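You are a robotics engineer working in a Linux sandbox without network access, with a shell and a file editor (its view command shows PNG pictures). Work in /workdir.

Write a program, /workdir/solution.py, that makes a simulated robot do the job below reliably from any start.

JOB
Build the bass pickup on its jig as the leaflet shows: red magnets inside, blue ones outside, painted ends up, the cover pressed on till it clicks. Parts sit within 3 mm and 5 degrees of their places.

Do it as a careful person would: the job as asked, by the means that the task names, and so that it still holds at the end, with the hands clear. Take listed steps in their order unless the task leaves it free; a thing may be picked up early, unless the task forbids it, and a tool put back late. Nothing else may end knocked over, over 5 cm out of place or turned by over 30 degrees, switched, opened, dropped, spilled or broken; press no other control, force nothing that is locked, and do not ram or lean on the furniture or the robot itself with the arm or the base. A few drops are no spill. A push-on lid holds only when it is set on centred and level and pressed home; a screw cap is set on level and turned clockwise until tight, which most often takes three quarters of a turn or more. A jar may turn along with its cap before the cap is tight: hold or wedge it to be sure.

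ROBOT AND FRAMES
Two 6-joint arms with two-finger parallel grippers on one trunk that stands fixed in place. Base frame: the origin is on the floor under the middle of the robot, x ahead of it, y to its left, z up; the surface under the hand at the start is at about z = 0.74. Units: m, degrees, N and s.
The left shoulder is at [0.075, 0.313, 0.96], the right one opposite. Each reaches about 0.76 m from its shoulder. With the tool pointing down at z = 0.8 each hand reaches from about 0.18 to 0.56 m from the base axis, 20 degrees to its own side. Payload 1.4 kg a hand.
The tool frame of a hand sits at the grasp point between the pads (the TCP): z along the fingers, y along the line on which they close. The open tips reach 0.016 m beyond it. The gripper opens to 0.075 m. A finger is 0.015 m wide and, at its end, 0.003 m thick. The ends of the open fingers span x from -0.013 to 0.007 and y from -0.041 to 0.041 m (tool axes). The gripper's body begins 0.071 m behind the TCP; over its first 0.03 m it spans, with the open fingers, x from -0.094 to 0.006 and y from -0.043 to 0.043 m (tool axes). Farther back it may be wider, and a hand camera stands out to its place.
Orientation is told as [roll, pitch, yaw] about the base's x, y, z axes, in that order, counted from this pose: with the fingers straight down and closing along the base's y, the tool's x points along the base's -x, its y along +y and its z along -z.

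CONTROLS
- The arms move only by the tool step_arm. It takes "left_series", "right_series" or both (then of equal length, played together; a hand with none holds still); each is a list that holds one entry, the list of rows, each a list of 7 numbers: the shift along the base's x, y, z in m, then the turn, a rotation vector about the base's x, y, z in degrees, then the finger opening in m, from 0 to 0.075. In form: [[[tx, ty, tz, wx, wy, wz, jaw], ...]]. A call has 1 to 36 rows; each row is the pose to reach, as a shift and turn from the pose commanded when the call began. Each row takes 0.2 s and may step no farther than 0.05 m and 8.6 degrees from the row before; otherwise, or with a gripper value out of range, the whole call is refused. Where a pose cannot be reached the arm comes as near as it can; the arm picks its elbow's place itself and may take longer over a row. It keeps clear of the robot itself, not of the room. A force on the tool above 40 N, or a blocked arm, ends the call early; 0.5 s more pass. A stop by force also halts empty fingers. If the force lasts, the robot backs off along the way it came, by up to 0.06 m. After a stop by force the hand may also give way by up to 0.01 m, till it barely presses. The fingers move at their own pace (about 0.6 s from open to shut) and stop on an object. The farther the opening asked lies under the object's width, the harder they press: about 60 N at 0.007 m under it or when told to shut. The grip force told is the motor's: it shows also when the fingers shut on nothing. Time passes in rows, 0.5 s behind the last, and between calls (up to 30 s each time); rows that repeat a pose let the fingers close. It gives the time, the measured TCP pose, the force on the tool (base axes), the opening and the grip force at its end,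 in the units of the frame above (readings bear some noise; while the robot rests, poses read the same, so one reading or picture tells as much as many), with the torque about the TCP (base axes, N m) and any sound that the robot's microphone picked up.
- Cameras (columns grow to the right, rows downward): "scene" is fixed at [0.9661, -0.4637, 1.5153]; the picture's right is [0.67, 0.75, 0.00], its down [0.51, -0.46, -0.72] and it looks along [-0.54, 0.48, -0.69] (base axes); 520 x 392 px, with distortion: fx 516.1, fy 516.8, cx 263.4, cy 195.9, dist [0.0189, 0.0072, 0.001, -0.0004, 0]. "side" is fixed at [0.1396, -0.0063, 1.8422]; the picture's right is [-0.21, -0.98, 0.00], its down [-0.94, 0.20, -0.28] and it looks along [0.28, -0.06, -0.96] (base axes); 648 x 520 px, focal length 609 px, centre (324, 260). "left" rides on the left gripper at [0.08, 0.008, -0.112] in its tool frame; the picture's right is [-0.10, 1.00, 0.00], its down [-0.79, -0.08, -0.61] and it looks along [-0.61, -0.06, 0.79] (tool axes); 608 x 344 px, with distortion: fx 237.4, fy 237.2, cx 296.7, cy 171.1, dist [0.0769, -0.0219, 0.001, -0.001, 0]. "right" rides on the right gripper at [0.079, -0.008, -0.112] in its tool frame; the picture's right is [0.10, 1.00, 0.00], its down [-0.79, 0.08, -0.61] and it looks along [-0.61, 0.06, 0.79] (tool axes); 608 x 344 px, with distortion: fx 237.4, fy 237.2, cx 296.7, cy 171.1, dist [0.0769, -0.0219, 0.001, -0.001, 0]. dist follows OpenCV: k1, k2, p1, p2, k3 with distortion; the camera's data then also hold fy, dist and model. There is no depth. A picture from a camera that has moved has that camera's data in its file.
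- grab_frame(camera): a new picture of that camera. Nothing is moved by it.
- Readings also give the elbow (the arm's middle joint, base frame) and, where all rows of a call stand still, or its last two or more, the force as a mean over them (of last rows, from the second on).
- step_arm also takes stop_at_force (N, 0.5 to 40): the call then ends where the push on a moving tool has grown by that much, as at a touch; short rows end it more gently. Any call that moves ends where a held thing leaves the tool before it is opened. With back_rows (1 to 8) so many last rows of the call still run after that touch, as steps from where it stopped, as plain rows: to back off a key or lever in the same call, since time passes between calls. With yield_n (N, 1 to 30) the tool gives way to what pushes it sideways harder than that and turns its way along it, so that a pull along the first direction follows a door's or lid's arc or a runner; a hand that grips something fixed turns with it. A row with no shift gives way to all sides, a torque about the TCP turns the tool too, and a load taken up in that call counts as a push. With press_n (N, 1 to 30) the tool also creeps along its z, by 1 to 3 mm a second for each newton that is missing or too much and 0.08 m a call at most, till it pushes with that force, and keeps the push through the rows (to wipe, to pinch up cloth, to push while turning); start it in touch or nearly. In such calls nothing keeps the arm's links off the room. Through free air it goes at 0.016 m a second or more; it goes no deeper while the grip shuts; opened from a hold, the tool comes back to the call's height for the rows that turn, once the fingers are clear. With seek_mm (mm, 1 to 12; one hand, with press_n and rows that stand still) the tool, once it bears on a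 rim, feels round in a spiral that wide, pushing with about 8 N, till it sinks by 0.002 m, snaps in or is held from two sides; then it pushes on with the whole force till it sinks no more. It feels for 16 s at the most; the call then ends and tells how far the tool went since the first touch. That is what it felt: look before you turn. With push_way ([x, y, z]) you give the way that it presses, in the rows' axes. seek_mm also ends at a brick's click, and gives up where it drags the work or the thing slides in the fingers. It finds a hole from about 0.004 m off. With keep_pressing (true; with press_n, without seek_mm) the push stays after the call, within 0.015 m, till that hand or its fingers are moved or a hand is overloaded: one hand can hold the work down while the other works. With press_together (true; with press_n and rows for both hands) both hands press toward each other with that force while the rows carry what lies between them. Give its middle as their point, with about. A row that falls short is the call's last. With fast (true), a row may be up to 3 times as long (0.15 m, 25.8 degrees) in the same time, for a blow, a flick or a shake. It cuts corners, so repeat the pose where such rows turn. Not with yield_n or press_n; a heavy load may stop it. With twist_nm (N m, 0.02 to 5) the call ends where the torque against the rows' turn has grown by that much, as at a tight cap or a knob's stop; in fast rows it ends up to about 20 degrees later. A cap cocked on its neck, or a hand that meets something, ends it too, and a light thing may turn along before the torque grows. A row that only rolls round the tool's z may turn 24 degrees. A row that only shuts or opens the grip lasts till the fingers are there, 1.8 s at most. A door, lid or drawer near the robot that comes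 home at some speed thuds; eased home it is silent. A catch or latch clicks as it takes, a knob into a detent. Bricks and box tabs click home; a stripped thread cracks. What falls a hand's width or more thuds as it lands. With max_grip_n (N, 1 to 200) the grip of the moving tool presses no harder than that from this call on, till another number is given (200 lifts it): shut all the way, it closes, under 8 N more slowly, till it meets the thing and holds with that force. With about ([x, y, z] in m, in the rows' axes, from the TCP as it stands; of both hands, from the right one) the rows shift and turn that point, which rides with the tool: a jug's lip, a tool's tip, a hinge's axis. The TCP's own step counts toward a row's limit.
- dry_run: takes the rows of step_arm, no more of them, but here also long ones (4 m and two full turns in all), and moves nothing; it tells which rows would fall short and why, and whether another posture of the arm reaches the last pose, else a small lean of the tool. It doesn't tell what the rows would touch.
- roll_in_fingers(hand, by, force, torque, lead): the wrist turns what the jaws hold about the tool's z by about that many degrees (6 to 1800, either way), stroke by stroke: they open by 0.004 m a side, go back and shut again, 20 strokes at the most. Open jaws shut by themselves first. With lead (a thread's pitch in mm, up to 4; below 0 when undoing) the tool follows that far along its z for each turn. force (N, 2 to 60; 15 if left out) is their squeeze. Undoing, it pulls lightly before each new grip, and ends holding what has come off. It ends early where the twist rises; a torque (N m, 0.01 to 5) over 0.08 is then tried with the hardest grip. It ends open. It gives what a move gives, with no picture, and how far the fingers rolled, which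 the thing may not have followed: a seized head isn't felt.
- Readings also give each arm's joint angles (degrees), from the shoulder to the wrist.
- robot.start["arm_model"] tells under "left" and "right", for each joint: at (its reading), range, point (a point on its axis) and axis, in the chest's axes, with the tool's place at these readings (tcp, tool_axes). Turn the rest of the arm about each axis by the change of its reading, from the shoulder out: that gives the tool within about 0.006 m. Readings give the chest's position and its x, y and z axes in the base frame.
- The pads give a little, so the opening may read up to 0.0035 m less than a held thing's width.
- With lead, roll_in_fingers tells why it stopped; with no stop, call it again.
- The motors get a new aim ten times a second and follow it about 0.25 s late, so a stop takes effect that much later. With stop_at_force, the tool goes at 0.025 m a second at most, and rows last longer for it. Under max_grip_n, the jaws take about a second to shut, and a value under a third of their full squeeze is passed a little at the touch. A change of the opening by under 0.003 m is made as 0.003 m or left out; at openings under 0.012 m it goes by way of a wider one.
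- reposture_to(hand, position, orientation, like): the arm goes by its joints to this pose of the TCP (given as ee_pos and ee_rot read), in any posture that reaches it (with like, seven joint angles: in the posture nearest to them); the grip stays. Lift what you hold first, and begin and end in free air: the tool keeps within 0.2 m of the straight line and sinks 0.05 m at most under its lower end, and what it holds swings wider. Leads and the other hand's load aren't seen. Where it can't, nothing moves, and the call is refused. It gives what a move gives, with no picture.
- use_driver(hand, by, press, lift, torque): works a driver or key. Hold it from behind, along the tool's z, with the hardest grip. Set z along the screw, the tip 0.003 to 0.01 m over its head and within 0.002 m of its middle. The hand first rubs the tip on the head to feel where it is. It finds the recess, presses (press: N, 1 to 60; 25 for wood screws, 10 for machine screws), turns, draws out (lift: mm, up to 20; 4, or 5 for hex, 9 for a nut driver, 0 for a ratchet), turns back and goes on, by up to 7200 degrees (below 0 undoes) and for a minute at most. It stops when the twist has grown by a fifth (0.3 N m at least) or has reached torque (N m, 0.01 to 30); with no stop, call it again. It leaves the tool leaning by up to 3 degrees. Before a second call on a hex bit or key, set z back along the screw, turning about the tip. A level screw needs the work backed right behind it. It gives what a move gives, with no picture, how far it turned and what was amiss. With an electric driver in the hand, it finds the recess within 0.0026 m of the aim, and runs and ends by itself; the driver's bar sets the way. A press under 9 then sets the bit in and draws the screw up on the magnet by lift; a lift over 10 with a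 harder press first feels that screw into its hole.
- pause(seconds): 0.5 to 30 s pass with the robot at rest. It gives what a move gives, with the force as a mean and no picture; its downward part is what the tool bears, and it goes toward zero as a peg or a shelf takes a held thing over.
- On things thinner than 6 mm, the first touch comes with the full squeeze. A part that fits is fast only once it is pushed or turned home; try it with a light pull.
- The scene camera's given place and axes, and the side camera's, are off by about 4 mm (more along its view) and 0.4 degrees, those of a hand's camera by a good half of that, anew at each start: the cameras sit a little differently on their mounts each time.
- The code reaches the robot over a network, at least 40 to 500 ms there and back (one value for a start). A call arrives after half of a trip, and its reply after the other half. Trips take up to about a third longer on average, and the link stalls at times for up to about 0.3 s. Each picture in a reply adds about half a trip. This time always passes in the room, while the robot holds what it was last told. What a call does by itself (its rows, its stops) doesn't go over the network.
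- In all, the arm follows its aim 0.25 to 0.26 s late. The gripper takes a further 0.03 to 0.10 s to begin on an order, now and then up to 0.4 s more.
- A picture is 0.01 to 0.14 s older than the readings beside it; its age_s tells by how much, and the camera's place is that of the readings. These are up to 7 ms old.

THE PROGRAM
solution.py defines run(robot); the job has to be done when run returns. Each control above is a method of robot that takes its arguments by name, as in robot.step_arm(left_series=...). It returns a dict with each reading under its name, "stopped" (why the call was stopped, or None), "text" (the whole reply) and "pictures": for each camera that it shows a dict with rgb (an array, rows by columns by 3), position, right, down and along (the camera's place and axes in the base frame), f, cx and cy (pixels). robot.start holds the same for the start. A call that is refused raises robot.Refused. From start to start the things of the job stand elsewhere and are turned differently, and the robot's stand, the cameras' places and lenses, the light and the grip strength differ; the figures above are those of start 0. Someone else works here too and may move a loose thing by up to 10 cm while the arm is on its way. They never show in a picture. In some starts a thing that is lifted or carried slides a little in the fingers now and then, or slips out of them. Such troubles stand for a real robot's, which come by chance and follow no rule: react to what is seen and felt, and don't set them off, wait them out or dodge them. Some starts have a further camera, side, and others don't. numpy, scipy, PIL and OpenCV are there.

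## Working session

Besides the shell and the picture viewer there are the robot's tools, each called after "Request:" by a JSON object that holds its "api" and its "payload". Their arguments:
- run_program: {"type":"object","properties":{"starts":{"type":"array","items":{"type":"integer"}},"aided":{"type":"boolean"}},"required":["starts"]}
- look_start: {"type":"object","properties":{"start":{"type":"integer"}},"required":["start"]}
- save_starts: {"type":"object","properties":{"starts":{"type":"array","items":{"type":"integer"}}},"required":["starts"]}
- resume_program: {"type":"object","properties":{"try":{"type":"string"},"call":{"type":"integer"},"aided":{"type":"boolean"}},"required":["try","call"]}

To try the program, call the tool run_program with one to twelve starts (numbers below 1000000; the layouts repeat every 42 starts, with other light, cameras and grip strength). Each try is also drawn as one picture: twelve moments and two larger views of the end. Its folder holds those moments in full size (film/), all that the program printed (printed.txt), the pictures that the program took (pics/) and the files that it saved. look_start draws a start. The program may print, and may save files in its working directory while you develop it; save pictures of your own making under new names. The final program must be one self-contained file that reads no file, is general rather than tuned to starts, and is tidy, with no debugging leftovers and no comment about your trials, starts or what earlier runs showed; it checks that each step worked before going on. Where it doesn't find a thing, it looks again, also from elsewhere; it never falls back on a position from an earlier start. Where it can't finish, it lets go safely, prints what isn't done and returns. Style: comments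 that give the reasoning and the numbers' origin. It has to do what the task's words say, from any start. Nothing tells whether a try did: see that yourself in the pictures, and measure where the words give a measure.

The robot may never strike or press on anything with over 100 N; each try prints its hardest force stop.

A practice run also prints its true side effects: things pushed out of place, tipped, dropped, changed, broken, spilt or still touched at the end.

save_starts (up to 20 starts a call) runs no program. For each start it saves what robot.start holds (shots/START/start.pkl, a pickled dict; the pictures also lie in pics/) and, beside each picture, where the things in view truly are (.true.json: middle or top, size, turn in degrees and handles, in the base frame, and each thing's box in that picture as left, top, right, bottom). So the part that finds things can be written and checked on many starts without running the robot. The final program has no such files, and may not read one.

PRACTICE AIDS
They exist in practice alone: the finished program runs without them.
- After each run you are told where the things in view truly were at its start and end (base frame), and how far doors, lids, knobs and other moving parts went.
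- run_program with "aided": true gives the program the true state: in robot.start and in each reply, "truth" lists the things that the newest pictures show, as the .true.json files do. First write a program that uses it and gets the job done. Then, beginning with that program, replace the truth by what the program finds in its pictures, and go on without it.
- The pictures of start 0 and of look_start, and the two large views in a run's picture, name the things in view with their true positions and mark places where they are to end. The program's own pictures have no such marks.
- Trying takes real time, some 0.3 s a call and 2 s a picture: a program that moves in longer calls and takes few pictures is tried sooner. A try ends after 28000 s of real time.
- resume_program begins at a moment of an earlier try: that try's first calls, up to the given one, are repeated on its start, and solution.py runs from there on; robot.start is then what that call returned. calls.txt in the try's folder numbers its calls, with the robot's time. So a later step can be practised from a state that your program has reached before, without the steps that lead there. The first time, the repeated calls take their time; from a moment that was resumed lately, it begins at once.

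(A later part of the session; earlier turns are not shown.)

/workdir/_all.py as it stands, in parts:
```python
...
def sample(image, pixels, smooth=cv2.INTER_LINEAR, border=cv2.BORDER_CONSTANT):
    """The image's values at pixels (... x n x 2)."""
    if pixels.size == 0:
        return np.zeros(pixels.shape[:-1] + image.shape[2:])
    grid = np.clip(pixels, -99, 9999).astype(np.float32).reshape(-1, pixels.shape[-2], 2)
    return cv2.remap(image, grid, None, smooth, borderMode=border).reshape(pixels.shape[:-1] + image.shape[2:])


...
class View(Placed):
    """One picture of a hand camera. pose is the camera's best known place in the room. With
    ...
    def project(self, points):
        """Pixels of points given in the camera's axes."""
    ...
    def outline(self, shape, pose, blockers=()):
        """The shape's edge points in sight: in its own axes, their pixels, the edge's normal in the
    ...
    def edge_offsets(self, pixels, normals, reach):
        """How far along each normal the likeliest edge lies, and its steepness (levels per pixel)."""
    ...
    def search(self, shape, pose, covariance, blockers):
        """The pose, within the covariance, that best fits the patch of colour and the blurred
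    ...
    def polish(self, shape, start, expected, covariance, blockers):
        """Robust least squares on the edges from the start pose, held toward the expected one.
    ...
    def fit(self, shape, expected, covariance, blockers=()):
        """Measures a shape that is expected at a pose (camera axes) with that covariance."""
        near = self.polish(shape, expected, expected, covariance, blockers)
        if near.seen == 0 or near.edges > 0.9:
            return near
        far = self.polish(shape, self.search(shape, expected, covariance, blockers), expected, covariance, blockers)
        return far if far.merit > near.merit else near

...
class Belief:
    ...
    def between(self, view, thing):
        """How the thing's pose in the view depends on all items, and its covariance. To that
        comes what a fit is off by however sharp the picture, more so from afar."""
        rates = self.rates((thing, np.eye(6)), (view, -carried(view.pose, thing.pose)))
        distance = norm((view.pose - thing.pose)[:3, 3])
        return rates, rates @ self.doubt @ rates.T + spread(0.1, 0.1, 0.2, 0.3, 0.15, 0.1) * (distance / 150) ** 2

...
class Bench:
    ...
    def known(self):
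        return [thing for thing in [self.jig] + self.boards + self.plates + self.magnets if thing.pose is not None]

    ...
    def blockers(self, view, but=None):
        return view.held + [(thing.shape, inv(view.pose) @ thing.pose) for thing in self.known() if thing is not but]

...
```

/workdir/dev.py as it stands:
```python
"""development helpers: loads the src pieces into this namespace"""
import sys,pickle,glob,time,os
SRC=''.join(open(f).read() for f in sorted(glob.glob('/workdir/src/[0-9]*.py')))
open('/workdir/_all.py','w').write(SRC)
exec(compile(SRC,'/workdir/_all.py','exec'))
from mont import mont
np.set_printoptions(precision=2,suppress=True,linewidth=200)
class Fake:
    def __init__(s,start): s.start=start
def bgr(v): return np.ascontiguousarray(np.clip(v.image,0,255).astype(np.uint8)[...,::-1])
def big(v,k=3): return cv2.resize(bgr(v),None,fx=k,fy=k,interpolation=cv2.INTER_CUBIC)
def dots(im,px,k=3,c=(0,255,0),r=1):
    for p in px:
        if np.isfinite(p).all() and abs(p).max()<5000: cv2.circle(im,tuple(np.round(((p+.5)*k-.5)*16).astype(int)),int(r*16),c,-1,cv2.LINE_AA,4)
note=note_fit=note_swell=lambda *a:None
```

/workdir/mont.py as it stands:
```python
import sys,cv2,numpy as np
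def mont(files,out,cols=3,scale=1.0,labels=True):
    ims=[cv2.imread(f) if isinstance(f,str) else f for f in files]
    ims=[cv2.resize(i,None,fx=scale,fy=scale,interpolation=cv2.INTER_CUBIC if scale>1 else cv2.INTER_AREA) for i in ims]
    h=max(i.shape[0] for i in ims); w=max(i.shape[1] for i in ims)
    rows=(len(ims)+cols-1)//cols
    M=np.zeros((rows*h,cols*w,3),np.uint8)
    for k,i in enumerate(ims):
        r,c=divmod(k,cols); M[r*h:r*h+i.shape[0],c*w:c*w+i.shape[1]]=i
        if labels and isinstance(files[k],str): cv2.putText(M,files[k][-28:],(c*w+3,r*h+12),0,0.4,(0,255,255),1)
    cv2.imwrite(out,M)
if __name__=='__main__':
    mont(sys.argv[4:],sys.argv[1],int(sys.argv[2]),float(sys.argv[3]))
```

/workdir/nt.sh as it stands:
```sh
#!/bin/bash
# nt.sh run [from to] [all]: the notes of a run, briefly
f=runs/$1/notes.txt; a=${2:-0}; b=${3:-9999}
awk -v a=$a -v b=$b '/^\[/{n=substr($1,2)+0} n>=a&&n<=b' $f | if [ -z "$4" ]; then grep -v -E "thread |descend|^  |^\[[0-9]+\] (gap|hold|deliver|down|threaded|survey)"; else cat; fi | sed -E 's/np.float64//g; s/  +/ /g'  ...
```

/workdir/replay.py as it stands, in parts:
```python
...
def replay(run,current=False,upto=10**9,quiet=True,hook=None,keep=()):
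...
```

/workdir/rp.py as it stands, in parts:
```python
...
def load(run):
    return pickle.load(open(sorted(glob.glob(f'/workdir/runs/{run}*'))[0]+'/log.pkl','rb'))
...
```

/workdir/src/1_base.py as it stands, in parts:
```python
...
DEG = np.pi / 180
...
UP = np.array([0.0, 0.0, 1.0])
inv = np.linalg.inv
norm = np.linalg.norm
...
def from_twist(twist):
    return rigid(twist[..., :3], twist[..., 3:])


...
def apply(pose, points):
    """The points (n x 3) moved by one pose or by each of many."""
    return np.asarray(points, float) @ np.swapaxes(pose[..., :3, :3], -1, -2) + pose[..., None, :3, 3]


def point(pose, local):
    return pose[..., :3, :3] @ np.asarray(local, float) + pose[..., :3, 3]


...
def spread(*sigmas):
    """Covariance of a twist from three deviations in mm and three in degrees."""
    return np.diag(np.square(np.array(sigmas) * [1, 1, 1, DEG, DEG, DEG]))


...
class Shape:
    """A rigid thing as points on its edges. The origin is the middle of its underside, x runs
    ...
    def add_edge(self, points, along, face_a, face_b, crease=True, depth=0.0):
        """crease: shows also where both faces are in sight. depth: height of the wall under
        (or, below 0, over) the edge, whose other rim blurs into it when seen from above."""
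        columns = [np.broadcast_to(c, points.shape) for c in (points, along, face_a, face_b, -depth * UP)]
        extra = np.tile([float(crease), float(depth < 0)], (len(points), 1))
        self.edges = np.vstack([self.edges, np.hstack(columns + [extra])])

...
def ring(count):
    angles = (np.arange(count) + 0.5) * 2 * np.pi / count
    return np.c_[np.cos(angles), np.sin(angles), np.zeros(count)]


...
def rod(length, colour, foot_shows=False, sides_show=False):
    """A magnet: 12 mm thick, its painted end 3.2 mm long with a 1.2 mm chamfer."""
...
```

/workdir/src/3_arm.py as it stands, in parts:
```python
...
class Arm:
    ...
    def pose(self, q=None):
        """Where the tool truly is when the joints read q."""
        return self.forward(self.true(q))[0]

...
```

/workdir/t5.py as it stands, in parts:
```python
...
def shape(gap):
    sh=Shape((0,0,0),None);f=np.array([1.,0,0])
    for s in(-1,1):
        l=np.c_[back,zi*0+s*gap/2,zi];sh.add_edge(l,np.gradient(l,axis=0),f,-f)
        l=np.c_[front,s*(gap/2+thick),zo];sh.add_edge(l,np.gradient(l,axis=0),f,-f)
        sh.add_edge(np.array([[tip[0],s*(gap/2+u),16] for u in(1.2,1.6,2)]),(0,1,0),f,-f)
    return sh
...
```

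View /workdir/v/m.png

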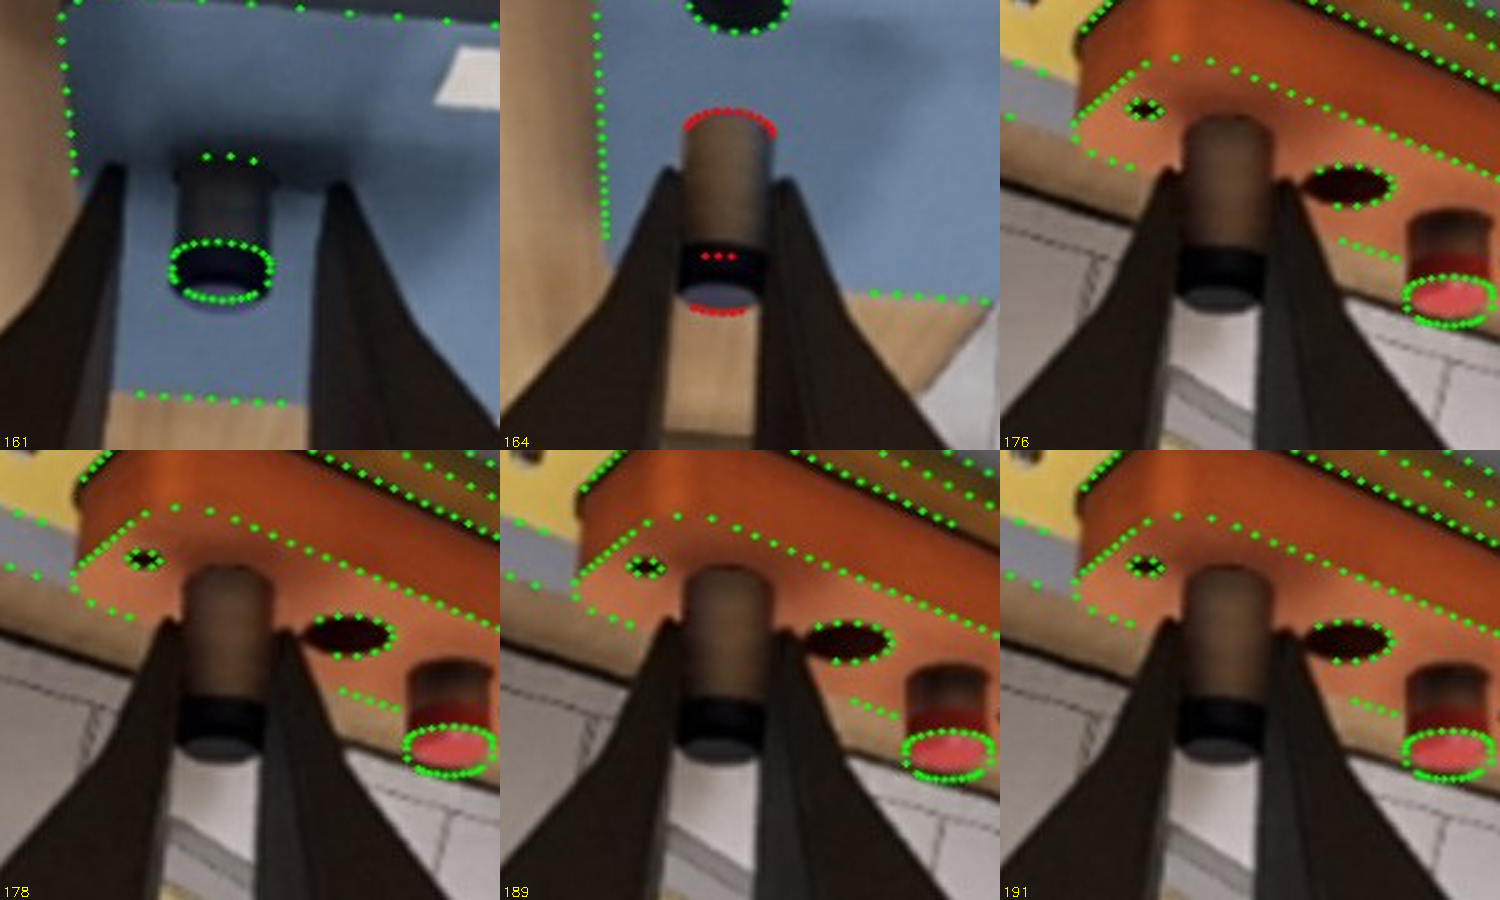

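```bash
cd /workdir && cat > t32.py <<'E'
import glob,re,sys,numpy as np
for f in sorted(sum((glob.glob(f'runs/{r}*/notes.txt') for r in sys.argv[1].split(',')),[])):
    lean=None;T=[];out=[];hold=''
    def flush():
        global out
        if out:print(f[5:-10],name,lean,hold,' '.join(out))
        out=[]
    for l in open(f):
        m=re.search(r'route (\w+) magnet \w+ c\S+ lean(-?\d+)',l)
        if ' route ' in l:
            flush();lean=int(m[2]) if m else None;name=m and m[1];T=[]
        if lean is None:continue
        v=lambda:[float(x) for x in re.findall(r'-?\d+\.\d+',l)]
        if '] hold' in l:h=v();hold=f'h({h[0]:.1f},{h[2]:.1f})'
        if '] thread ' in l:T.append(v()[:3])
        if 'missed' in l:out.append(f'M({T[-1][0]:.1f},{T[-1][1]:.1f},{T[-1][2]:.1f})')
        if 'threaded' in l:out.append(f'T({T[-1][0]:.1f},{T[-1][1]:.1f},{T[-1][2]:.1f})')
    flush()
E
python3 t32.py 027 | sort -k3,3n | cut -c1-200
```

```text
027_start22 blue -36 h(0.7,1.6) M(0.5,0.7,-0.5) M(0.2,0.8,-0.4) M(0.1,0.4,-0.2) M(1.0,0.3,-0.3) M(0.5,0.6,-0.6) M(0.7,0.6,-0.4) M(0.5,0.3,-0.5)
027_start20 blue -32 h(0.5,1.2) M(0.8,-0.3,-1.6) M(-0.6,-0.2,-1.9) M(-0.4,0.0,-1.6) M(1.1,0.0,-1.5) M(-0.6,0.5,-1.9) M(-0.7,0.0,-1.7) M(-0.8,-0.1,-1.9)
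027_start20 red -32 h(0.7,1.4) M(0.2,0.2,-0.9) M(-0.1,-0.0,-1.3) T(1.1,0.3,-8.8)
027_start20 blue -28 h(0.7,0.6) T(-2.3,-0.4,-6.8)
027_start20 blue -28 h(1.0,1.5) M(-0.7,0.0,-0.6) M(-0.4,-0.4,-0.7) T(-0.1,-0.1,-5.7)
027_start20 red -28 h(0.3,0.8) T(0.2,-0.0,-4.6)
027_start11 blue -24 h(0.5,0.4) T(-0.9,-0.3,-7.8)
027_start29 blue 4 h(-0.5,-0.2) T(-0.1,0.0,-9.1)
027_start38 blue 4 h(0.6,0.3) T(0.6,1.1,-11.7)
027_start38 blue 4 h(0.7,0.4) T(-0.4,0.5,-3.0)
027_start38 red 4 h(0.4,0.3) T(-0.2,0.5,-4.9)
027_start38 red 4 h(0.7,0.4) T(-0.3,0.7,-3.7)
027_start5 blue 4 h(0.1,0.1) T(-0.7,0.4,-2.9)
027_start5 blue 4 h(0.2,0.1) T(-1.6,1.7,-5.2)
027_start5 blue 4 h(0.4,0.3) T(0.8,0.5,-11.6)
027_start5 red 4 h(0.0,0.1) T(-0.6,1.0,-4.4)
027_start5 red 4 h(0.6,0.3) T(-0.7,0.3,-3.2)
027_start29 blue 8 h(0.1,0.1) T(-0.6,-1.4,-3.3) T(0.8,0.9,-3.5)
027_start29 red 12 h(-0.4,-0.3) T(0.4,-0.4,-5.5)
027_start29 red 16 h(0.5,0.3) T(-0.0,-0.4,-7.9)
027_start11 red 24 h(-0.0,-0.0) M(-4.8,-4.3,11.7) M(-2.9,-4.0,11.6) M(7.4,6.6,-0.1) M(-4.0,-4.4,11.4) M(-2.4,-4.3,11.2) M(-2.9,-3.7,11.2) M(-3.8,-4.4,11.1)
027_start11 red 24 h(0.3,0.1) T(0.4,0.3,-12.2)
027_start2 blue 24 h(-0.0,-0.1) T(0.4,-0.6,-2.8)
027_start2 blue 24 h(-0.0,0.0) M(-2.8,3.8,8.4) M(-1.6,3.4,8.2) M(-2.1,2.6,8.3) M(-1.1,3.1,8.2) M(-1.8,2.8,8.3) M(-2.2,2.9,8.1) M(-2.3,2.9,8.1)
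027_start2 blue 24 h(-0.3,-0.1) M(-0.8,1.9,5.1) M(-1.9,2.4,5.0) M(-1.3,1.7,4.8) M(-2.2,1.6,4.6) M(-2.4,2.9,4.8) T(-0.5,-0.5,-3.9)
027_start22 blue 24 h(-0.1,-0.1) T(0.3,0.9,-4.5)
027_start3 blue 24 h(-0.3,-0.1) M(1.4,3.8,-0.3) T(0.5,1.4,-6.5)
027_start2 red 28 h(0.2,0.1) M(-0.8,-1.4,-0.7) T(0.3,-0.5,-4.0)
027_start22 blue 28 h(0.3,0.1) T(1.4,0.5,-6.4)
027_start22 red 28 h(-0.4,-0.0) M(-1.8,1.8,-3.2) T(-2.3,0.1,-3.4) M(-1.9,4.8,10.9) T(-0.7,-0.2,-3.6) M(-5.1,5.0,10.6) T(-0.8,-0.3,-3.6) M(-5.3,4.5,10.8)
027_start22 red 28 h(0.4,0.1) T(0.4,-1.1,-5.6)
027_start3 red 28 h(-0.2,-0.1) M(-0.4,1.2,-0.2) T(0.5,0.8,-5.2)
027_start11 blue 32 h(0.4,0.0) T(0.5,0.5,-3.4)
027_start11 red 32 h(0.6,0.1) T(0.6,0.6,-3.1) T(0.5,1.4,-5.4)
027_start2 blue 32 h(-0.0,-0.0) M(-1.8,1.4,6.7) T(-0.4,-1.4,-2.8) T(-0.5,-0.9,-3.6) M(-1.2,2.5,6.5) T(-0.1,-1.5,-3.5)
027_start2 blue 32 h(-0.0,-0.0) T(0.1,-0.7,-4.1)
027_start2 red 32 h(0.2,-0.0) T(0.3,-0.5,-3.7)
027_start22 blue 32 h(0.1,0.1) T(0.4,0.6,-4.7) T(-0.0,0.7,-4.3) T(0.1,1.0,-4.8) T(0.6,0.9,-3.9) T(-0.2,0.2,-2.6) T(-0.6,1.3,-4.7) T(-0.6,1.1,-3.9)
027_start22 blue 32 h(0.4,0.0) T(0.9,0.3,-3.4) T(-0.2,0.9,-2.7) T(-0.3,0.9,-3.0) T(-0.2,1.1,-3.2) T(-0.0,0.5,-2.8) T(0.1,0.7,-2.8) T(-0.6,0.7,-2.7)
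027_start22 red 32 h(0.3,0.0) T(0.2,1.2,-3.3)
027_start3 blue 32 h(-0.1,0.1) M(-1.9,4.5,8.7) M(-1.4,3.4,8.4) M(-1.3,3.1,8.5) M(-1.3,3.3,8.5) M(-1.6,3.9,8.2) M(-3.8,4.4,8.5) M(-1.6,3.6,8.3)
027_start3 blue 32 h(0.0,-0.1) T(0.1,-0.9,-8.6)
027_start3 red 32 h(-0.0,-0.1) M(-3.4,-3.4,11.8) M(-2.6,-3.6,11.7) M(-3.3,-3.3,11.6) M(-3.1,-2.8,11.6) M(-3.5,-3.4,11.5) M(-4.6,-4.0,11.6) M(-4.1,-4.4,11.4)
027_start3 red 32 h(-0.2,-0.0) M(-0.3,-1.9,-0.4) T(0.7,-0.9,-11.5)
027_start3 red 32 h(0.1,-0.1) T(0.3,-0.7,-12.9)
027_start2 blue 36 h(-0.0,0.0) T(0.5,-1.3,-7.1)
027_start22 red 36 h(0.7,-0.1) T(-0.1,0.7,-3.1)
```

```bash
cd /workdir && cat > t33.py <<'E'
from replay import replay
import numpy as np,cv2,sys,pickle
from mont import mont
run=sys.argv[1];calls=[int(a) for a in sys.argv[2:]]
S={}
def hook(g):
    B=g['Builder'];ol=B.look
    def look(self,arm,*a,**k):
        r=ol(self,arm,*a,**k);c=g['_STATE']['calls']
        if c in calls:
            v=g['_STATE']['view'];b=self.bench
            S[c]=dict(image=v.image,focal=v.focal,centre=v.centre,dist=v.distortion,things=[(t.name,t.shape.kind,g['inv'](v.pose)@t.pose) for t in b.known()],up=v.pose[2,:3],held=[(s.colour,p) for s,p in v.held])
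        return r
    B.look=look
g=replay(run,upto=max(calls)+1,hook=hook)
pickle.dump(S,open(f'v/{run}.pkl','wb'))
E
(timeout 560 python3 t33.py 027_start20 120 122 124 126 129 131 155 157 159 161 164 166 168 176 &
timeout 560 python3 t33.py 027_start5 $(seq 60 260) ; wait); ls -la v/*.pkl
```

```text
-rw-r--r-- 1 agent agent  35167524 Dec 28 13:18 v/027_start20.pkl
-rw-r--r-- 1 agent agent 193420023 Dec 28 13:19 v/027_start5.pkl
```

```bash
cd /workdir && cat > t34.py <<'E'
from dev import *
from mont import mont
def view(s):
    v=View.__new__(View);v.image,v.focal,v.centre,v.distortion=s['image'],s['focal'],s['centre'],s['dist'];return v
def crop(s,P,L,label,k=12):
    v=view(s);top=point(P,(0,0,L));d=top/norm(top);ax=P[:3,2];a=np.cross(d,ax);a/=norm(a);b=np.cross(a,d)
    if b@ax<0:b=-b
    u,w=np.meshgrid(np.arange(-11*k,11*k)/k,np.arange(9*k,-29*k,-1)/k)
    im=sample(v.image,v.project(top+u[...,None]*a+w[...,None]*b),cv2.INTER_CUBIC)
    im=np.ascontiguousarray((255*(np.clip(im,0,255)/255)**.7).astype(np.uint8)[...,::-1])
    def put(pts,c):
        p=apply(P,pts);p=p*((top@d)/(p@d))[:,None]-top
        for x,y in zip(p@a,p@b):cv2.circle(im,(int((x+11)*k),int((9-y)*k)),1,c,-1)
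    put(ring(20)*4.8+L*UP,(0,255,0));put(ring(20)*6+(L-3.2)*UP,(0,255,255));put(ring(20)*5.5,(255,255,0))
    cv2.putText(im,f"{label} e{np.arcsin(-d@ax)/DEG:.0f} d{norm(top):.0f}",(2,14),0,.5,(255,255,255),1);return im
if __name__=='__main__':
    ims=[]
    for a in sys.argv[1:]:
        r,c,w=a.split(':');s=pickle.load(open(f'v/027_start{r}.pkl','rb'))[int(c)]
        if w=='h':col,P=s['held'][0]
        else:
            M=sorted([(norm(P[:3,3]),n.split()[0],i) for i,(n,kd,P) in enumerate(s['things']) if kd=='upright' and n[0]==w[0]]);_,col,i=M[int(w[1:] or 0)];P=s['things'][i][2]
        ims.append(crop(s,P,26 if col=='red' else 23,a))
    mont(ims,'v/m.png',6,1)
E
python3 - <<'E'
import pickle
S=pickle.load(open('/workdir/v/027_start5.pkl','rb'));print([(c,'h' if s['held'] else '') for c,s in S.items()][:70])
E
./nt.sh 027_start5 60 260; python3 t34.py 20:120:r 20:126:r 20:129:h 20:131:h 20:176:r 20:166:r 20:155:b 20:157:b 20:161:b 20:164:h 20:166:h 20:168:h
```

```text
[(61, 'h'), (63, 'h'), (65, 'h'), (67, 'h'), (69, 'h'), (73, ''), (75, ''), (77, ''), (79, ''), (81, ''), (83, ''), (85, ''), (87, ''), (89, ''), (91, ''), (93, ''), (95, ''), (98, 'h'), (100, 'h'), (102, 'h'), (104, 'h'), (106, 'h'), (108, 'h'), (110, 'h'), (114, ''), (116, ''), (118, ''), (120, ''), (123, 'h'), (125, 'h'), (127, 'h'), (129, 'h'), (131, 'h'), (133, 'h'), (137, ''), (139, ''), (141, ''), (143, ''), (146, 'h'), (148, 'h'), (150, 'h'), (152, 'h'), (154, 'h'), (156, 'h'), (158, 'h'), (160, 'h'), (164, ''), (167, ''), (169, ''), (171, ''), (173, ''), (175, ''), (178, 'h'), (181, 'h'), (187, ''), (190, ''), (192, ''), (194, ''), (197, 'h'), (199, 'h'), (201, 'h'), (203, 'h'), (205, 'h'), (207, 'h'), (209, 'h'), (211, 'h'), (215, ''), (232, ''), (234, ''), (236, '')]
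[73] left coil 0.43 -0.81 0.00
[73] route red magnet right c0.0 lean4 x-0 z15.5 yaw75
[114] left red magnet 0.25 0.36 0.02
[114] route red magnet right c0.0 lean4 x-0 z15.5 yaw1
[137] left red magnet 0.13 1.04 0.01
[137] route blue magnet right c0.0 lean4 x-0 z12.5 yaw1
[164] left blue magnet 0.36 -1.34 0.02
[164] route blue magnet right c1.4 lean-36 x1 z5.2 yaw-5 ->rest [332.00 -62.00]
[187] left blue magnet [325.44 -54.49 735.30]
[187] route blue magnet right c0.0 lean4 x-0 z12.5 yaw-0
[215] TROUBLE the blue magnet is not where it was left
[229] route blue magnet left c2.4 lean-44 x-0 z6.0 yaw-103 ->rest [332.00 -58.00]
[247] left blue magnet [328.63 -67.23 740.46]
[247] route blue magnet right c0.1 lean4 x-0 z12.5 yaw60
```

View /workdir/v/m.png

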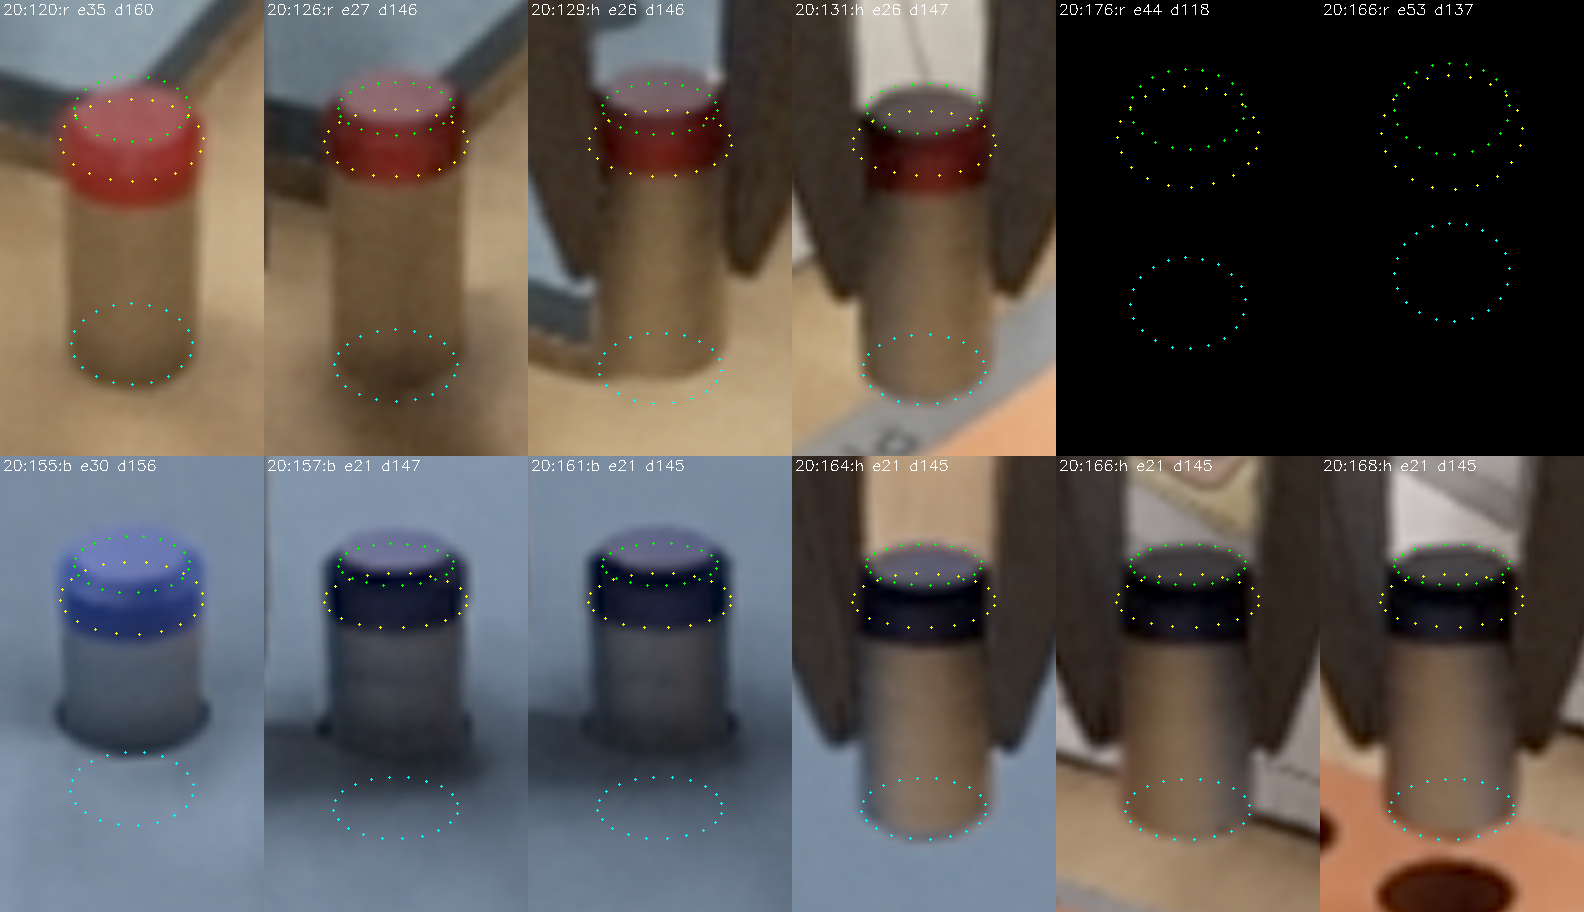

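```bash
cd /workdir && python3 t34.py 5:91:r 5:93:r 5:95:r 5:98:h 5:100:h 5:116:r 5:139:b 5:141:b 5:143:b 5:146:h 5:148:h 5:190:b
```

```text
(no output)
```

View /workdir/v/m.png

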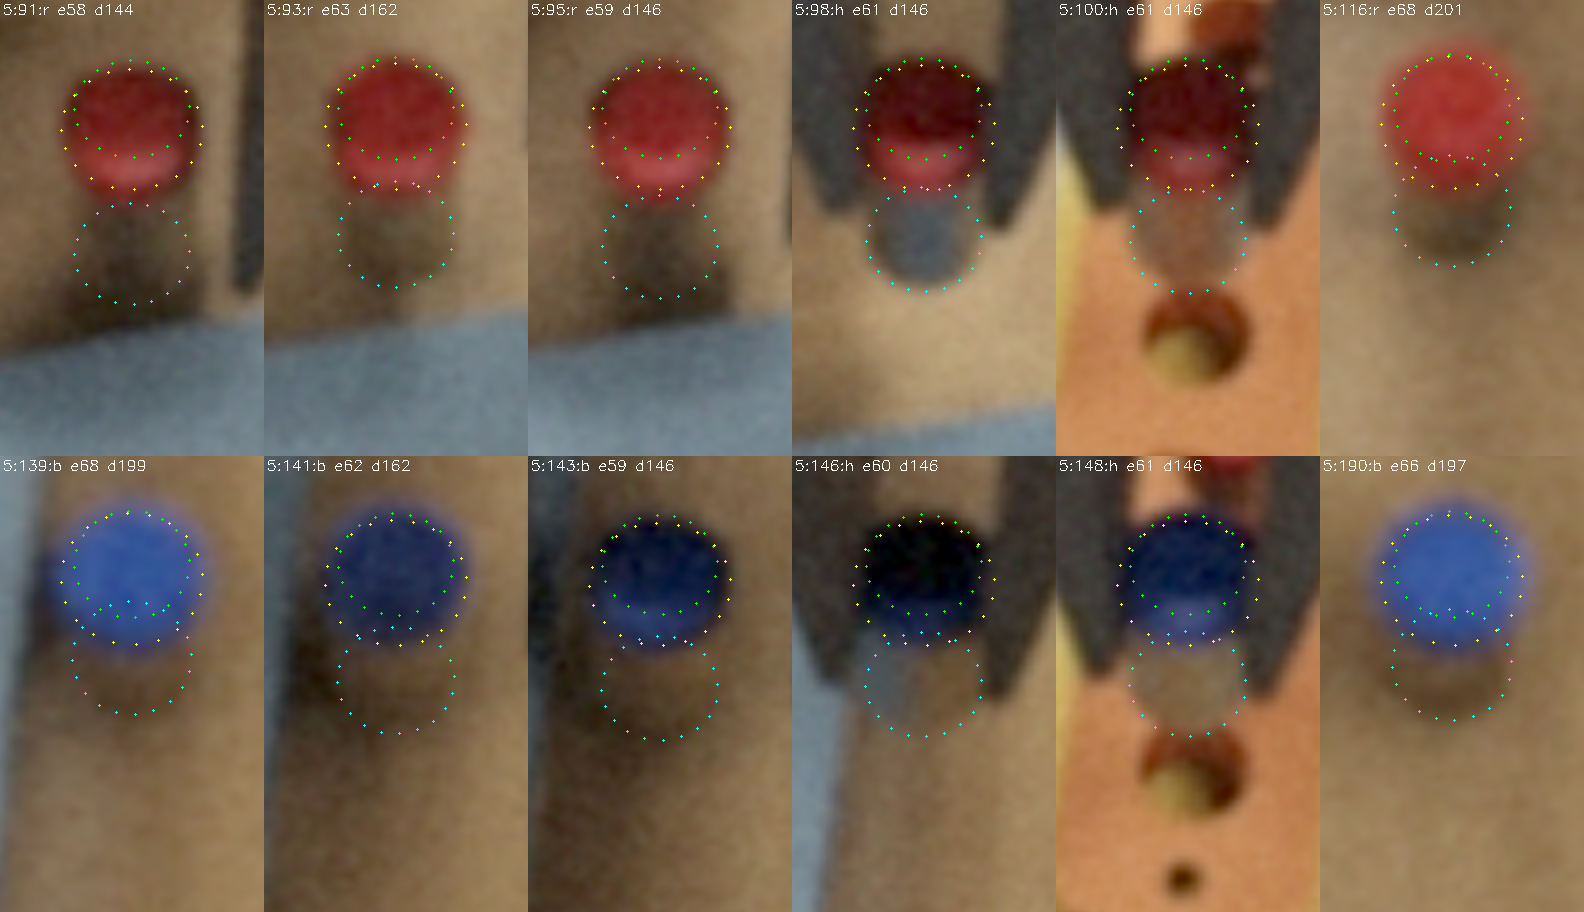

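```bash
cd /workdir && rm v/027_start5.pkl && cat > t35.py <<'E'
"""collects the pictures round each magnet grasp"""
from replay import replay
import numpy as np,cv2,sys,pickle
run=sys.argv[1];S=[];cur={}
def pack(v):
    v=type(v).__new__(type(v)) if 0 else v
    return dict(image=v.image.astype(np.uint8),focal=v.focal,centre=v.centre,dist=v.distortion,clear=v.clear.astype(np.uint8),wood=v.wood)
def hook(g):
    B=g['Builder'];inv=g['inv'];om=g['Bench'].measure;ol=B.measure_load
    def m(self,view,thing,start=None,slack=np.zeros((6,6))):
        E=inv(view.pose)@thing.pose;C=self.belief.between(view,thing)[1];bl=[(s.size,p) for s,p in self.blockers(view,thing)]
        f=om(self,view,thing,start,slack)
        if thing.shape.kind=='upright' and np.linalg.norm(E[:3,3])<260 and f.seen>.3 and thing not in g['builder'].seated.values() and (thing is cur.get('part') or g['_STATE'].get('part') is thing):
            S.append(dict(pack(view),kind='free',call=view.call,colour=thing.shape.colour,E=E,C=C,pose=f.pose,bl=bl,good=f.good))
        return f
    g['Bench'].measure=m
    ok=B.look
    def look(self,arm,part=None,*a):
        cur['part']=part;return ok(self,arm,part,*a)
    B.look=look
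    def ml(self,arm,view):
        E=inv(arm.mount)@arm.gripped;ol(self,arm,view)
        if arm.load.shape.kind=='upright' and sum(s['kind']=='held' for s in S[-2:])<2:
            S.append(dict(pack(view),kind='held',call=view.call,colour=arm.load.shape.colour,E=E,pose=inv(arm.mount)@arm.hold))
    B.measure_load=ml
g=replay(run,hook=hook,upto=480)
for s in S:s['image']=cv2.imencode('.png',s['image'])[1];s['clear']=cv2.imencode('.png',s['clear'])[1]
pickle.dump(S,open(f'v/mag_{run}.pkl','wb'));print(run,len(S))
E
(for r in 20 22 5 3; do timeout 280 python3 t35.py 027_start$r; done &
for r in 2/ 11 29 38; do timeout 280 python3 t35.py 027_start${r%/}; done; wait) 2>&1 | tail
```

```text
027_start2 33
027_start20 50
027_start22 46
027_start11 41
027_start29 31
027_start5 40
027_start3 33
027_start38 32
```

```bash
cd /workdir && cat > t36.py <<'E'
"""fits the magnet's dimensions on the held magnets"""
from dev import *
import glob
def load():
    S=[]
    for f in sorted(glob.glob('v/mag_*.pkl')):
        for s in pickle.load(open(f,'rb')):s['run']=f[15:-4];S.append(s)
    return S
def view(s,full=False):
    im=cv2.imdecode(s['image'],1);p=dict(rgb=im,f=s['focal'][0],fy=s['focal'][1],cx=s['centre'][0],cy=s['centre'][1],dist=s['dist'])
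    clear=cv2.imdecode(s['clear'],0).astype(np.float32);o=View._not_gripper;View._not_gripper=lambda self,*a:clear
    v=View(p,(1,1),s['wood']);View._not_gripper=o;return v
def groups(L,paint=4.6,rt=4.8,ch=1.2,R=6,rf=5.5):
    out=ring(24);along,slope=np.cross(UP,out),(out+UP)/np.sqrt(2);G={}
    for n,a in dict(top=(out*rt+L*UP,along,UP,slope,False),crease=(out*rt+L*UP,along,UP,slope,True),chamfer=(out*R+(L-ch)*UP,along,slope,out,False),chcrease=(out*R+(L-ch)*UP,along,slope,out,True),
        paint=(out*R+(L-paint)*UP,along,out,out),side=(out*R+(L-3)*UP,UP,out+.13*along,out-.13*along,False),foot=(out*rf,along,-UP,out,False)).items():
        s=Shape((12,12,L),None);s.add_edge(*a);G[n]=s
    return G
if __name__=='__main__':
  rows=[]
  for s in load():
    if s['kind']!='held':continue
    v=view(s);L=26 if s['colour']=='red' else 23;G=groups(L);m=Shape((12,12,L),None);m.swell=.01
    m.edges=np.vstack([G[k].edges for k in('top','chamfer','paint','foot')])
    f=v.polish(m,s['pose'],s['pose'],spread(1,.5,1,.4,1,.01)*1,());P=f.pose;top=point(P,(0,0,L));el=np.arcsin(-top@P[:3,2]/norm(top))/DEG
    r=[el,f.edges]
    for k in('top','crease','chamfer','chcrease','paint','foot'):
        lo,px,n,w,_,_=v.outline(G[k],P)
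        keep=np.ones(len(lo),bool)
        if k in('crease','chcrease','paint','foot'):keep=(lo[:,:2]@inv(P)[:2,3]/norm(inv(P)[:2,3]))>3
        if keep.sum()<2:r+=[np.nan,np.nan];continue
        lo,px,n=lo[keep],px[keep],n[keep];rad=v.project(apply(P,lo*[1.05,1.05,1]))-px;o,st=v.edge_offsets(px,n,2.0);o=o*np.sign((rad*n).sum(1))*norm(top)/v.focal[0]
        r+=[np.median(o),np.median(st)]
    rows.append(r+[L])
  rows=np.array(rows);np.set_printoptions(precision=2,suppress=True,linewidth=200)
  print('elev edges | top st | crease st | chamfer st | chcrease st | paint st | foot st  (outward mm)')
  for L in(23,26):
   for a,b in((0,35),(50,66),(66,76),(76,91)):
    R=rows[(rows[:,0]>a)&(rows[:,0]<=b)&(rows[:,-1]==L)]
    if len(R):print(len(R),np.nanmedian(R,0),'\n   sd',np.nanstd(R,0)[2:-1:2])
E
timeout 500 python3 t36.py 2>&1 | grep -v Warn
```

```text
  if len(R):print(len(R),np.nanmedian(R,0),'\n   sd',np.nanstd(R,0)[2:-1:2])
  var = nanvar(a, axis=axis, dtype=dtype, out=out, ddof=ddof,
elev edges | top st | crease st | chamfer st | chcrease st | paint st | foot st  (outward mm)
8 [27.51  1.   -0.02 55.79 -0.44 35.53   nan   nan -0.14  6.63  0.06 28.33 -0.04 40.6  23.  ] 
   sd [0.19 0.15  nan 0.31 0.09 0.05]
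18 [59.76  1.     nan   nan -0.73 21.62 -0.06 57.83  0.83 12.05 -0.06 23.83 -0.01 24.45 23.  ] 
   sd [ nan 0.14 0.09 0.51 0.1  0.04]
1 [ 73.29   0.77    nan    nan   0.23  22.51  -0.53 111.45   0.68  48.83  -0.15  51.3    0.19  63.22  23.  ] 
   sd [nan  0.  0.  0.  0.  0.]
15 [79.68  1.     nan   nan  0.1   8.36 -0.04 63.56  0.4  37.4  -0.07 38.52  0.03 34.35 23.  ] 
   sd [ nan 0.78 0.11 0.18 0.12 0.02]
4 [24.97  0.93  0.01 47.79 -0.34 37.36   nan   nan  0.09  4.22  0.07 22.59 -0.07 30.68 26.  ] 
   sd [0.03 0.05  nan 0.2  0.02 0.06]
11 [59.59  1.     nan   nan -0.75 21.04 -0.08 50.54 -0.03 10.73 -0.07 13.97 -0.02 17.74 26.  ] 
   sd [ nan 0.66 0.07 0.47 0.28 0.03]
3 [69.85  0.93   nan   nan -0.43 16.7   0.03 79.59  1.23 24.64  0.01 23.35 -0.01 42.73 26.  ] 
   sd [ nan 0.15 0.13 0.58 0.5  0.02]
19 [84.78  1.     nan   nan -0.02 18.44  0.01 64.85  0.16 29.91 -0.   29.56  0.   37.43 26.  ] 
   sd [ nan 0.6  0.2  0.21 0.16 0.19]
```

```bash
cd /workdir && cat > t37.py <<'E'
from t36 import *
def model(L,col,paint,crease,foot,swell=.6):
    m=rod(L,col);G=groups(L,paint);m.swell=swell
    E=[G[k].edges for k in ['top','chamfer','paint','side']+['foot']*foot]
    if crease:
        out=ring(24);s=Shape((12,12,L),None);n=out*np.cos(.3)+UP*np.sin(.3)*0
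        s.add_edge(out*3.95+L*UP,np.cross(UP,out),out-.45*UP*crease,out-.45*UP*crease);E.append(s.edges)
    m.edges=np.vstack(E);return m
S=load();pairs=[(a,b) for a,b in zip(S,S[1:]) if a['kind']=='free' and b['kind']=='held' and b['call']-a['call']<6]
V=[(view(a),view(b)) for a,b in pairs]
for paint,crease,swell in((3.2,0,.6),(4.6,0,.6),(4.6,0,.3),(4.6,1,.3)):
    R=[]
    for (a,b),(va,vb) in zip(pairs,V):
        L=26 if a['colour']=='red' else 23
        fb=vb.fit(model(L,a['colour'],4.6,0,1,.3),b['pose'],spread(1,.5,1,.4,1,.01))
        rng=np.random.default_rng(1)
        for k in range(4):
            E=a['pose']@from_twist(np.r_[rng.normal(size=2)*1.5,0,0,0,0])
            fa=va.fit(model(L,a['colour'],paint,crease,0,swell),E,spread(2,2,.5,.3,.3,.01))
            ta,tb=point(fa.pose,(0,0,L)),point(fb.pose,(0,0,L));el=np.arcsin(-tb@fb.pose[:3,2]/norm(tb))/DEG
            R.append((el,(va.project(ta)-vb.project(tb))[1]*norm(tb)/va.focal[0],fa.edges,fa.good))
    R=np.array(R);print(paint,crease,swell,*[f"| n{len(r)//4} {r[:,1].mean():.2f}+-{r[:,1].std():.2f} e{r[:,2].mean():.2f} g{r[:,3].mean():.2f}" for a,b in((0,35),(50,70),(70,91)) for r in [R[(R[:,0]>a)&(R[:,0]<=b)]]])
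    print('   ',R[R[:,0]<35][:,1].round(1))
E
timeout 550 python3 t37.py 2>&1 | grep -v Warn
```

```text
3.2 0 0.6 | n6 -1.74+-0.64 e0.67 g0.83 | n15 -0.20+-0.57 e0.90 g0.80 | n19 -0.40+-0.44 e0.83 g1.00
    [-1.4 -1.4 -1.4 -1.4 -3.1 -3.1 -3.1 -3.1 -1.4 -1.4 -1.5 -1.4 -1.7 -1.8 -1.7 -1.7 -1.7 -1.7 -1.7 -1.7 -1.  -1.  -1.  -1. ]
4.6 0 0.6 | n6 -0.58+-0.61 e0.99 g0.67 | n15 0.13+-0.58 e0.89 g0.73 | n19 -0.33+-0.48 e0.84 g0.96
    [-0.3 -0.3 -0.3 -0.3 -1.9 -1.9 -1.9 -1.9 -0.2 -0.2 -0.2 -0.1 -0.5 -0.6 -0.5 -0.5 -0.5 -0.5 -0.5 -0.5 -0.1 -0.1 -0.1 -0.1]
4.6 0 0.3 | n6 -0.57+-0.60 e0.98 g0.67 | n15 0.12+-0.57 e0.89 g0.75 | n19 -0.34+-0.49 e0.84 g0.96
    [-0.3 -0.3 -0.3 -0.3 -1.9 -1.9 -1.9 -1.9 -0.1 -0.1 -0.1 -0.1 -0.5 -0.5 -0.5 -0.5 -0.5 -0.5 -0.5 -0.5 -0.1 -0.1 -0.1 -0.1]
4.6 1 0.3 | n6 -0.55+-0.59 e0.98 g0.67 | n15 -0.11+-0.48 e0.89 g0.73 | n19 -0.34+-0.49 e0.84 g0.96
    [-0.4 -0.4 -0.4 -0.4 -1.8 -1.8 -1.8 -1.8 -0.1 -0.1 -0.1 -0.1 -0.5 -0.5 -0.5 -0.5 -0.4 -0.4 -0.4 -0.4 -0.  -0.  -0.  -0. ]
```

```bash
cd /workdir && cat > t38.py <<'E'
import pickle,glob,re,numpy as np
for d in sorted(glob.glob('runs/027*'))[:5]:
    L=pickle.load(open(d+'/log.pkl','rb'));N=open(d+'/notes.txt').read()
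    o=[]
    for m in re.finditer(r'route (\S+)[^\n]*?(left|right) c\S+ lean(\S+).*?\[(\d+)\] gap.*?hold \[([^\]]*)\]',N,re.S):
        k=int(m[4]);side=m[2];a=[L[i][2] for i in range(k-3,k) if side+'_ee_pos' in L[i][2]][-1]
        dz=1000*(np.array(L[k][2][side+'_ee_pos'])-a[side+'_ee_pos']);h=[float(x) for x in m[5].split()]
        o.append(f"{m[1][:3]} l{m[3]} d{dz[2]:.1f} h{h[2]:.1f}")
    print(d[9:],' | '.join(o))
E
python3 t38.py
```

```text
start11 bas l-40 d1.0 h-0.4 | coi l-40 d1.5 h-0.0 | coi l-44 d0.9 h0.5 | red l24 d0.2 h0.1 | red l24 d0.9 h-0.0 | blu l-36 d0.8 h0.0 | blu l32 d0.4 h0.0 | red l32 d-1.1 h0.1 | blu l-24 d0.7 h0.4 | top l-48 d0.6 h0.1 | cov l32 d0.9 h0.1
start2 bas l-0 d0.9 h-0.0 | bas l20 d0.5 h-0.0 | coi l-40 d-0.2 h1.1 | coi l28 d0.6 h0.6 | blu l24 d-0.3 h-0.1 | blu l24 d0.6 h-0.1 | blu l24 d0.5 h0.0 | red l28 d0.4 h0.1 | red l32 d0.3 h-0.0 | blu l32 d0.4 h-0.0 | blu l32 d-0.2 h-0.0 | blu l36 d0.9 h0.0 | top l-8 d0.6 h0.6 | top l28 d0.8 h-0.3 | cov l-44 d0.6 h-0.2
start20 bas l-4 d0.2 h0.1 | bas l28 d0.4 h-1.4 | coi l-4 d0.3 h-0.0 | coi l36 d0.2 h0.3 | red l-28 d-0.9 h0.8 | blu l-32 d0.5 h1.2 | blu l-28 d0.2 h1.5 | red l-32 d0.4 h1.4 | blu l4 d0.6 h-0.2 | blu l-28 d0.2 h0.6 | top l-12 d0.2 h0.4 | top l36 d0.3 h-0.1 | top l36 d0.2 h-0.3 | top l36 d0.4 h0.2 | top l36 d0.5 h-0.3 | top l36 d0.0 h-0.1 | top l36 d0.2 h0.0
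start22 bas l12 d0.9 h-0.1 | coi l-16 d0.5 h-0.4 | coi l20 d0.8 h0.1 | red l36 d0.6 h-0.1 | red l28 d-1.2 h-0.0 | red l28 d0.5 h0.1 | red l4 d-0.4 h0.5 | red l32 d0.4 h0.0 | blu l4 d0.0 h0.5 | blu l24 d0.6 h-0.1 | blu l-36 d0.5 h1.6 | blu l32 d0.4 h0.1 | blu l32 d0.4 h0.0 | blu l28 d1.0 h0.1 | top l-36 d0.8 h0.0 | cov l-32 d0.5 h-0.0
start29 bas l-8 d0.8 h-0.5 | coi l-20 d-0.1 h0.7 | blu l4 d0.1 h-0.2 | red l12 d0.4 h-0.3 | red l16 d0.2 h0.3 | blu l-36 d0.6 h0.0 | blu l-36 d0.4 h0.0 | blu l8 d0.4 h0.1 | top l-0 d0.2 h0.4 | cov l-0 d0.2 h0.2
```

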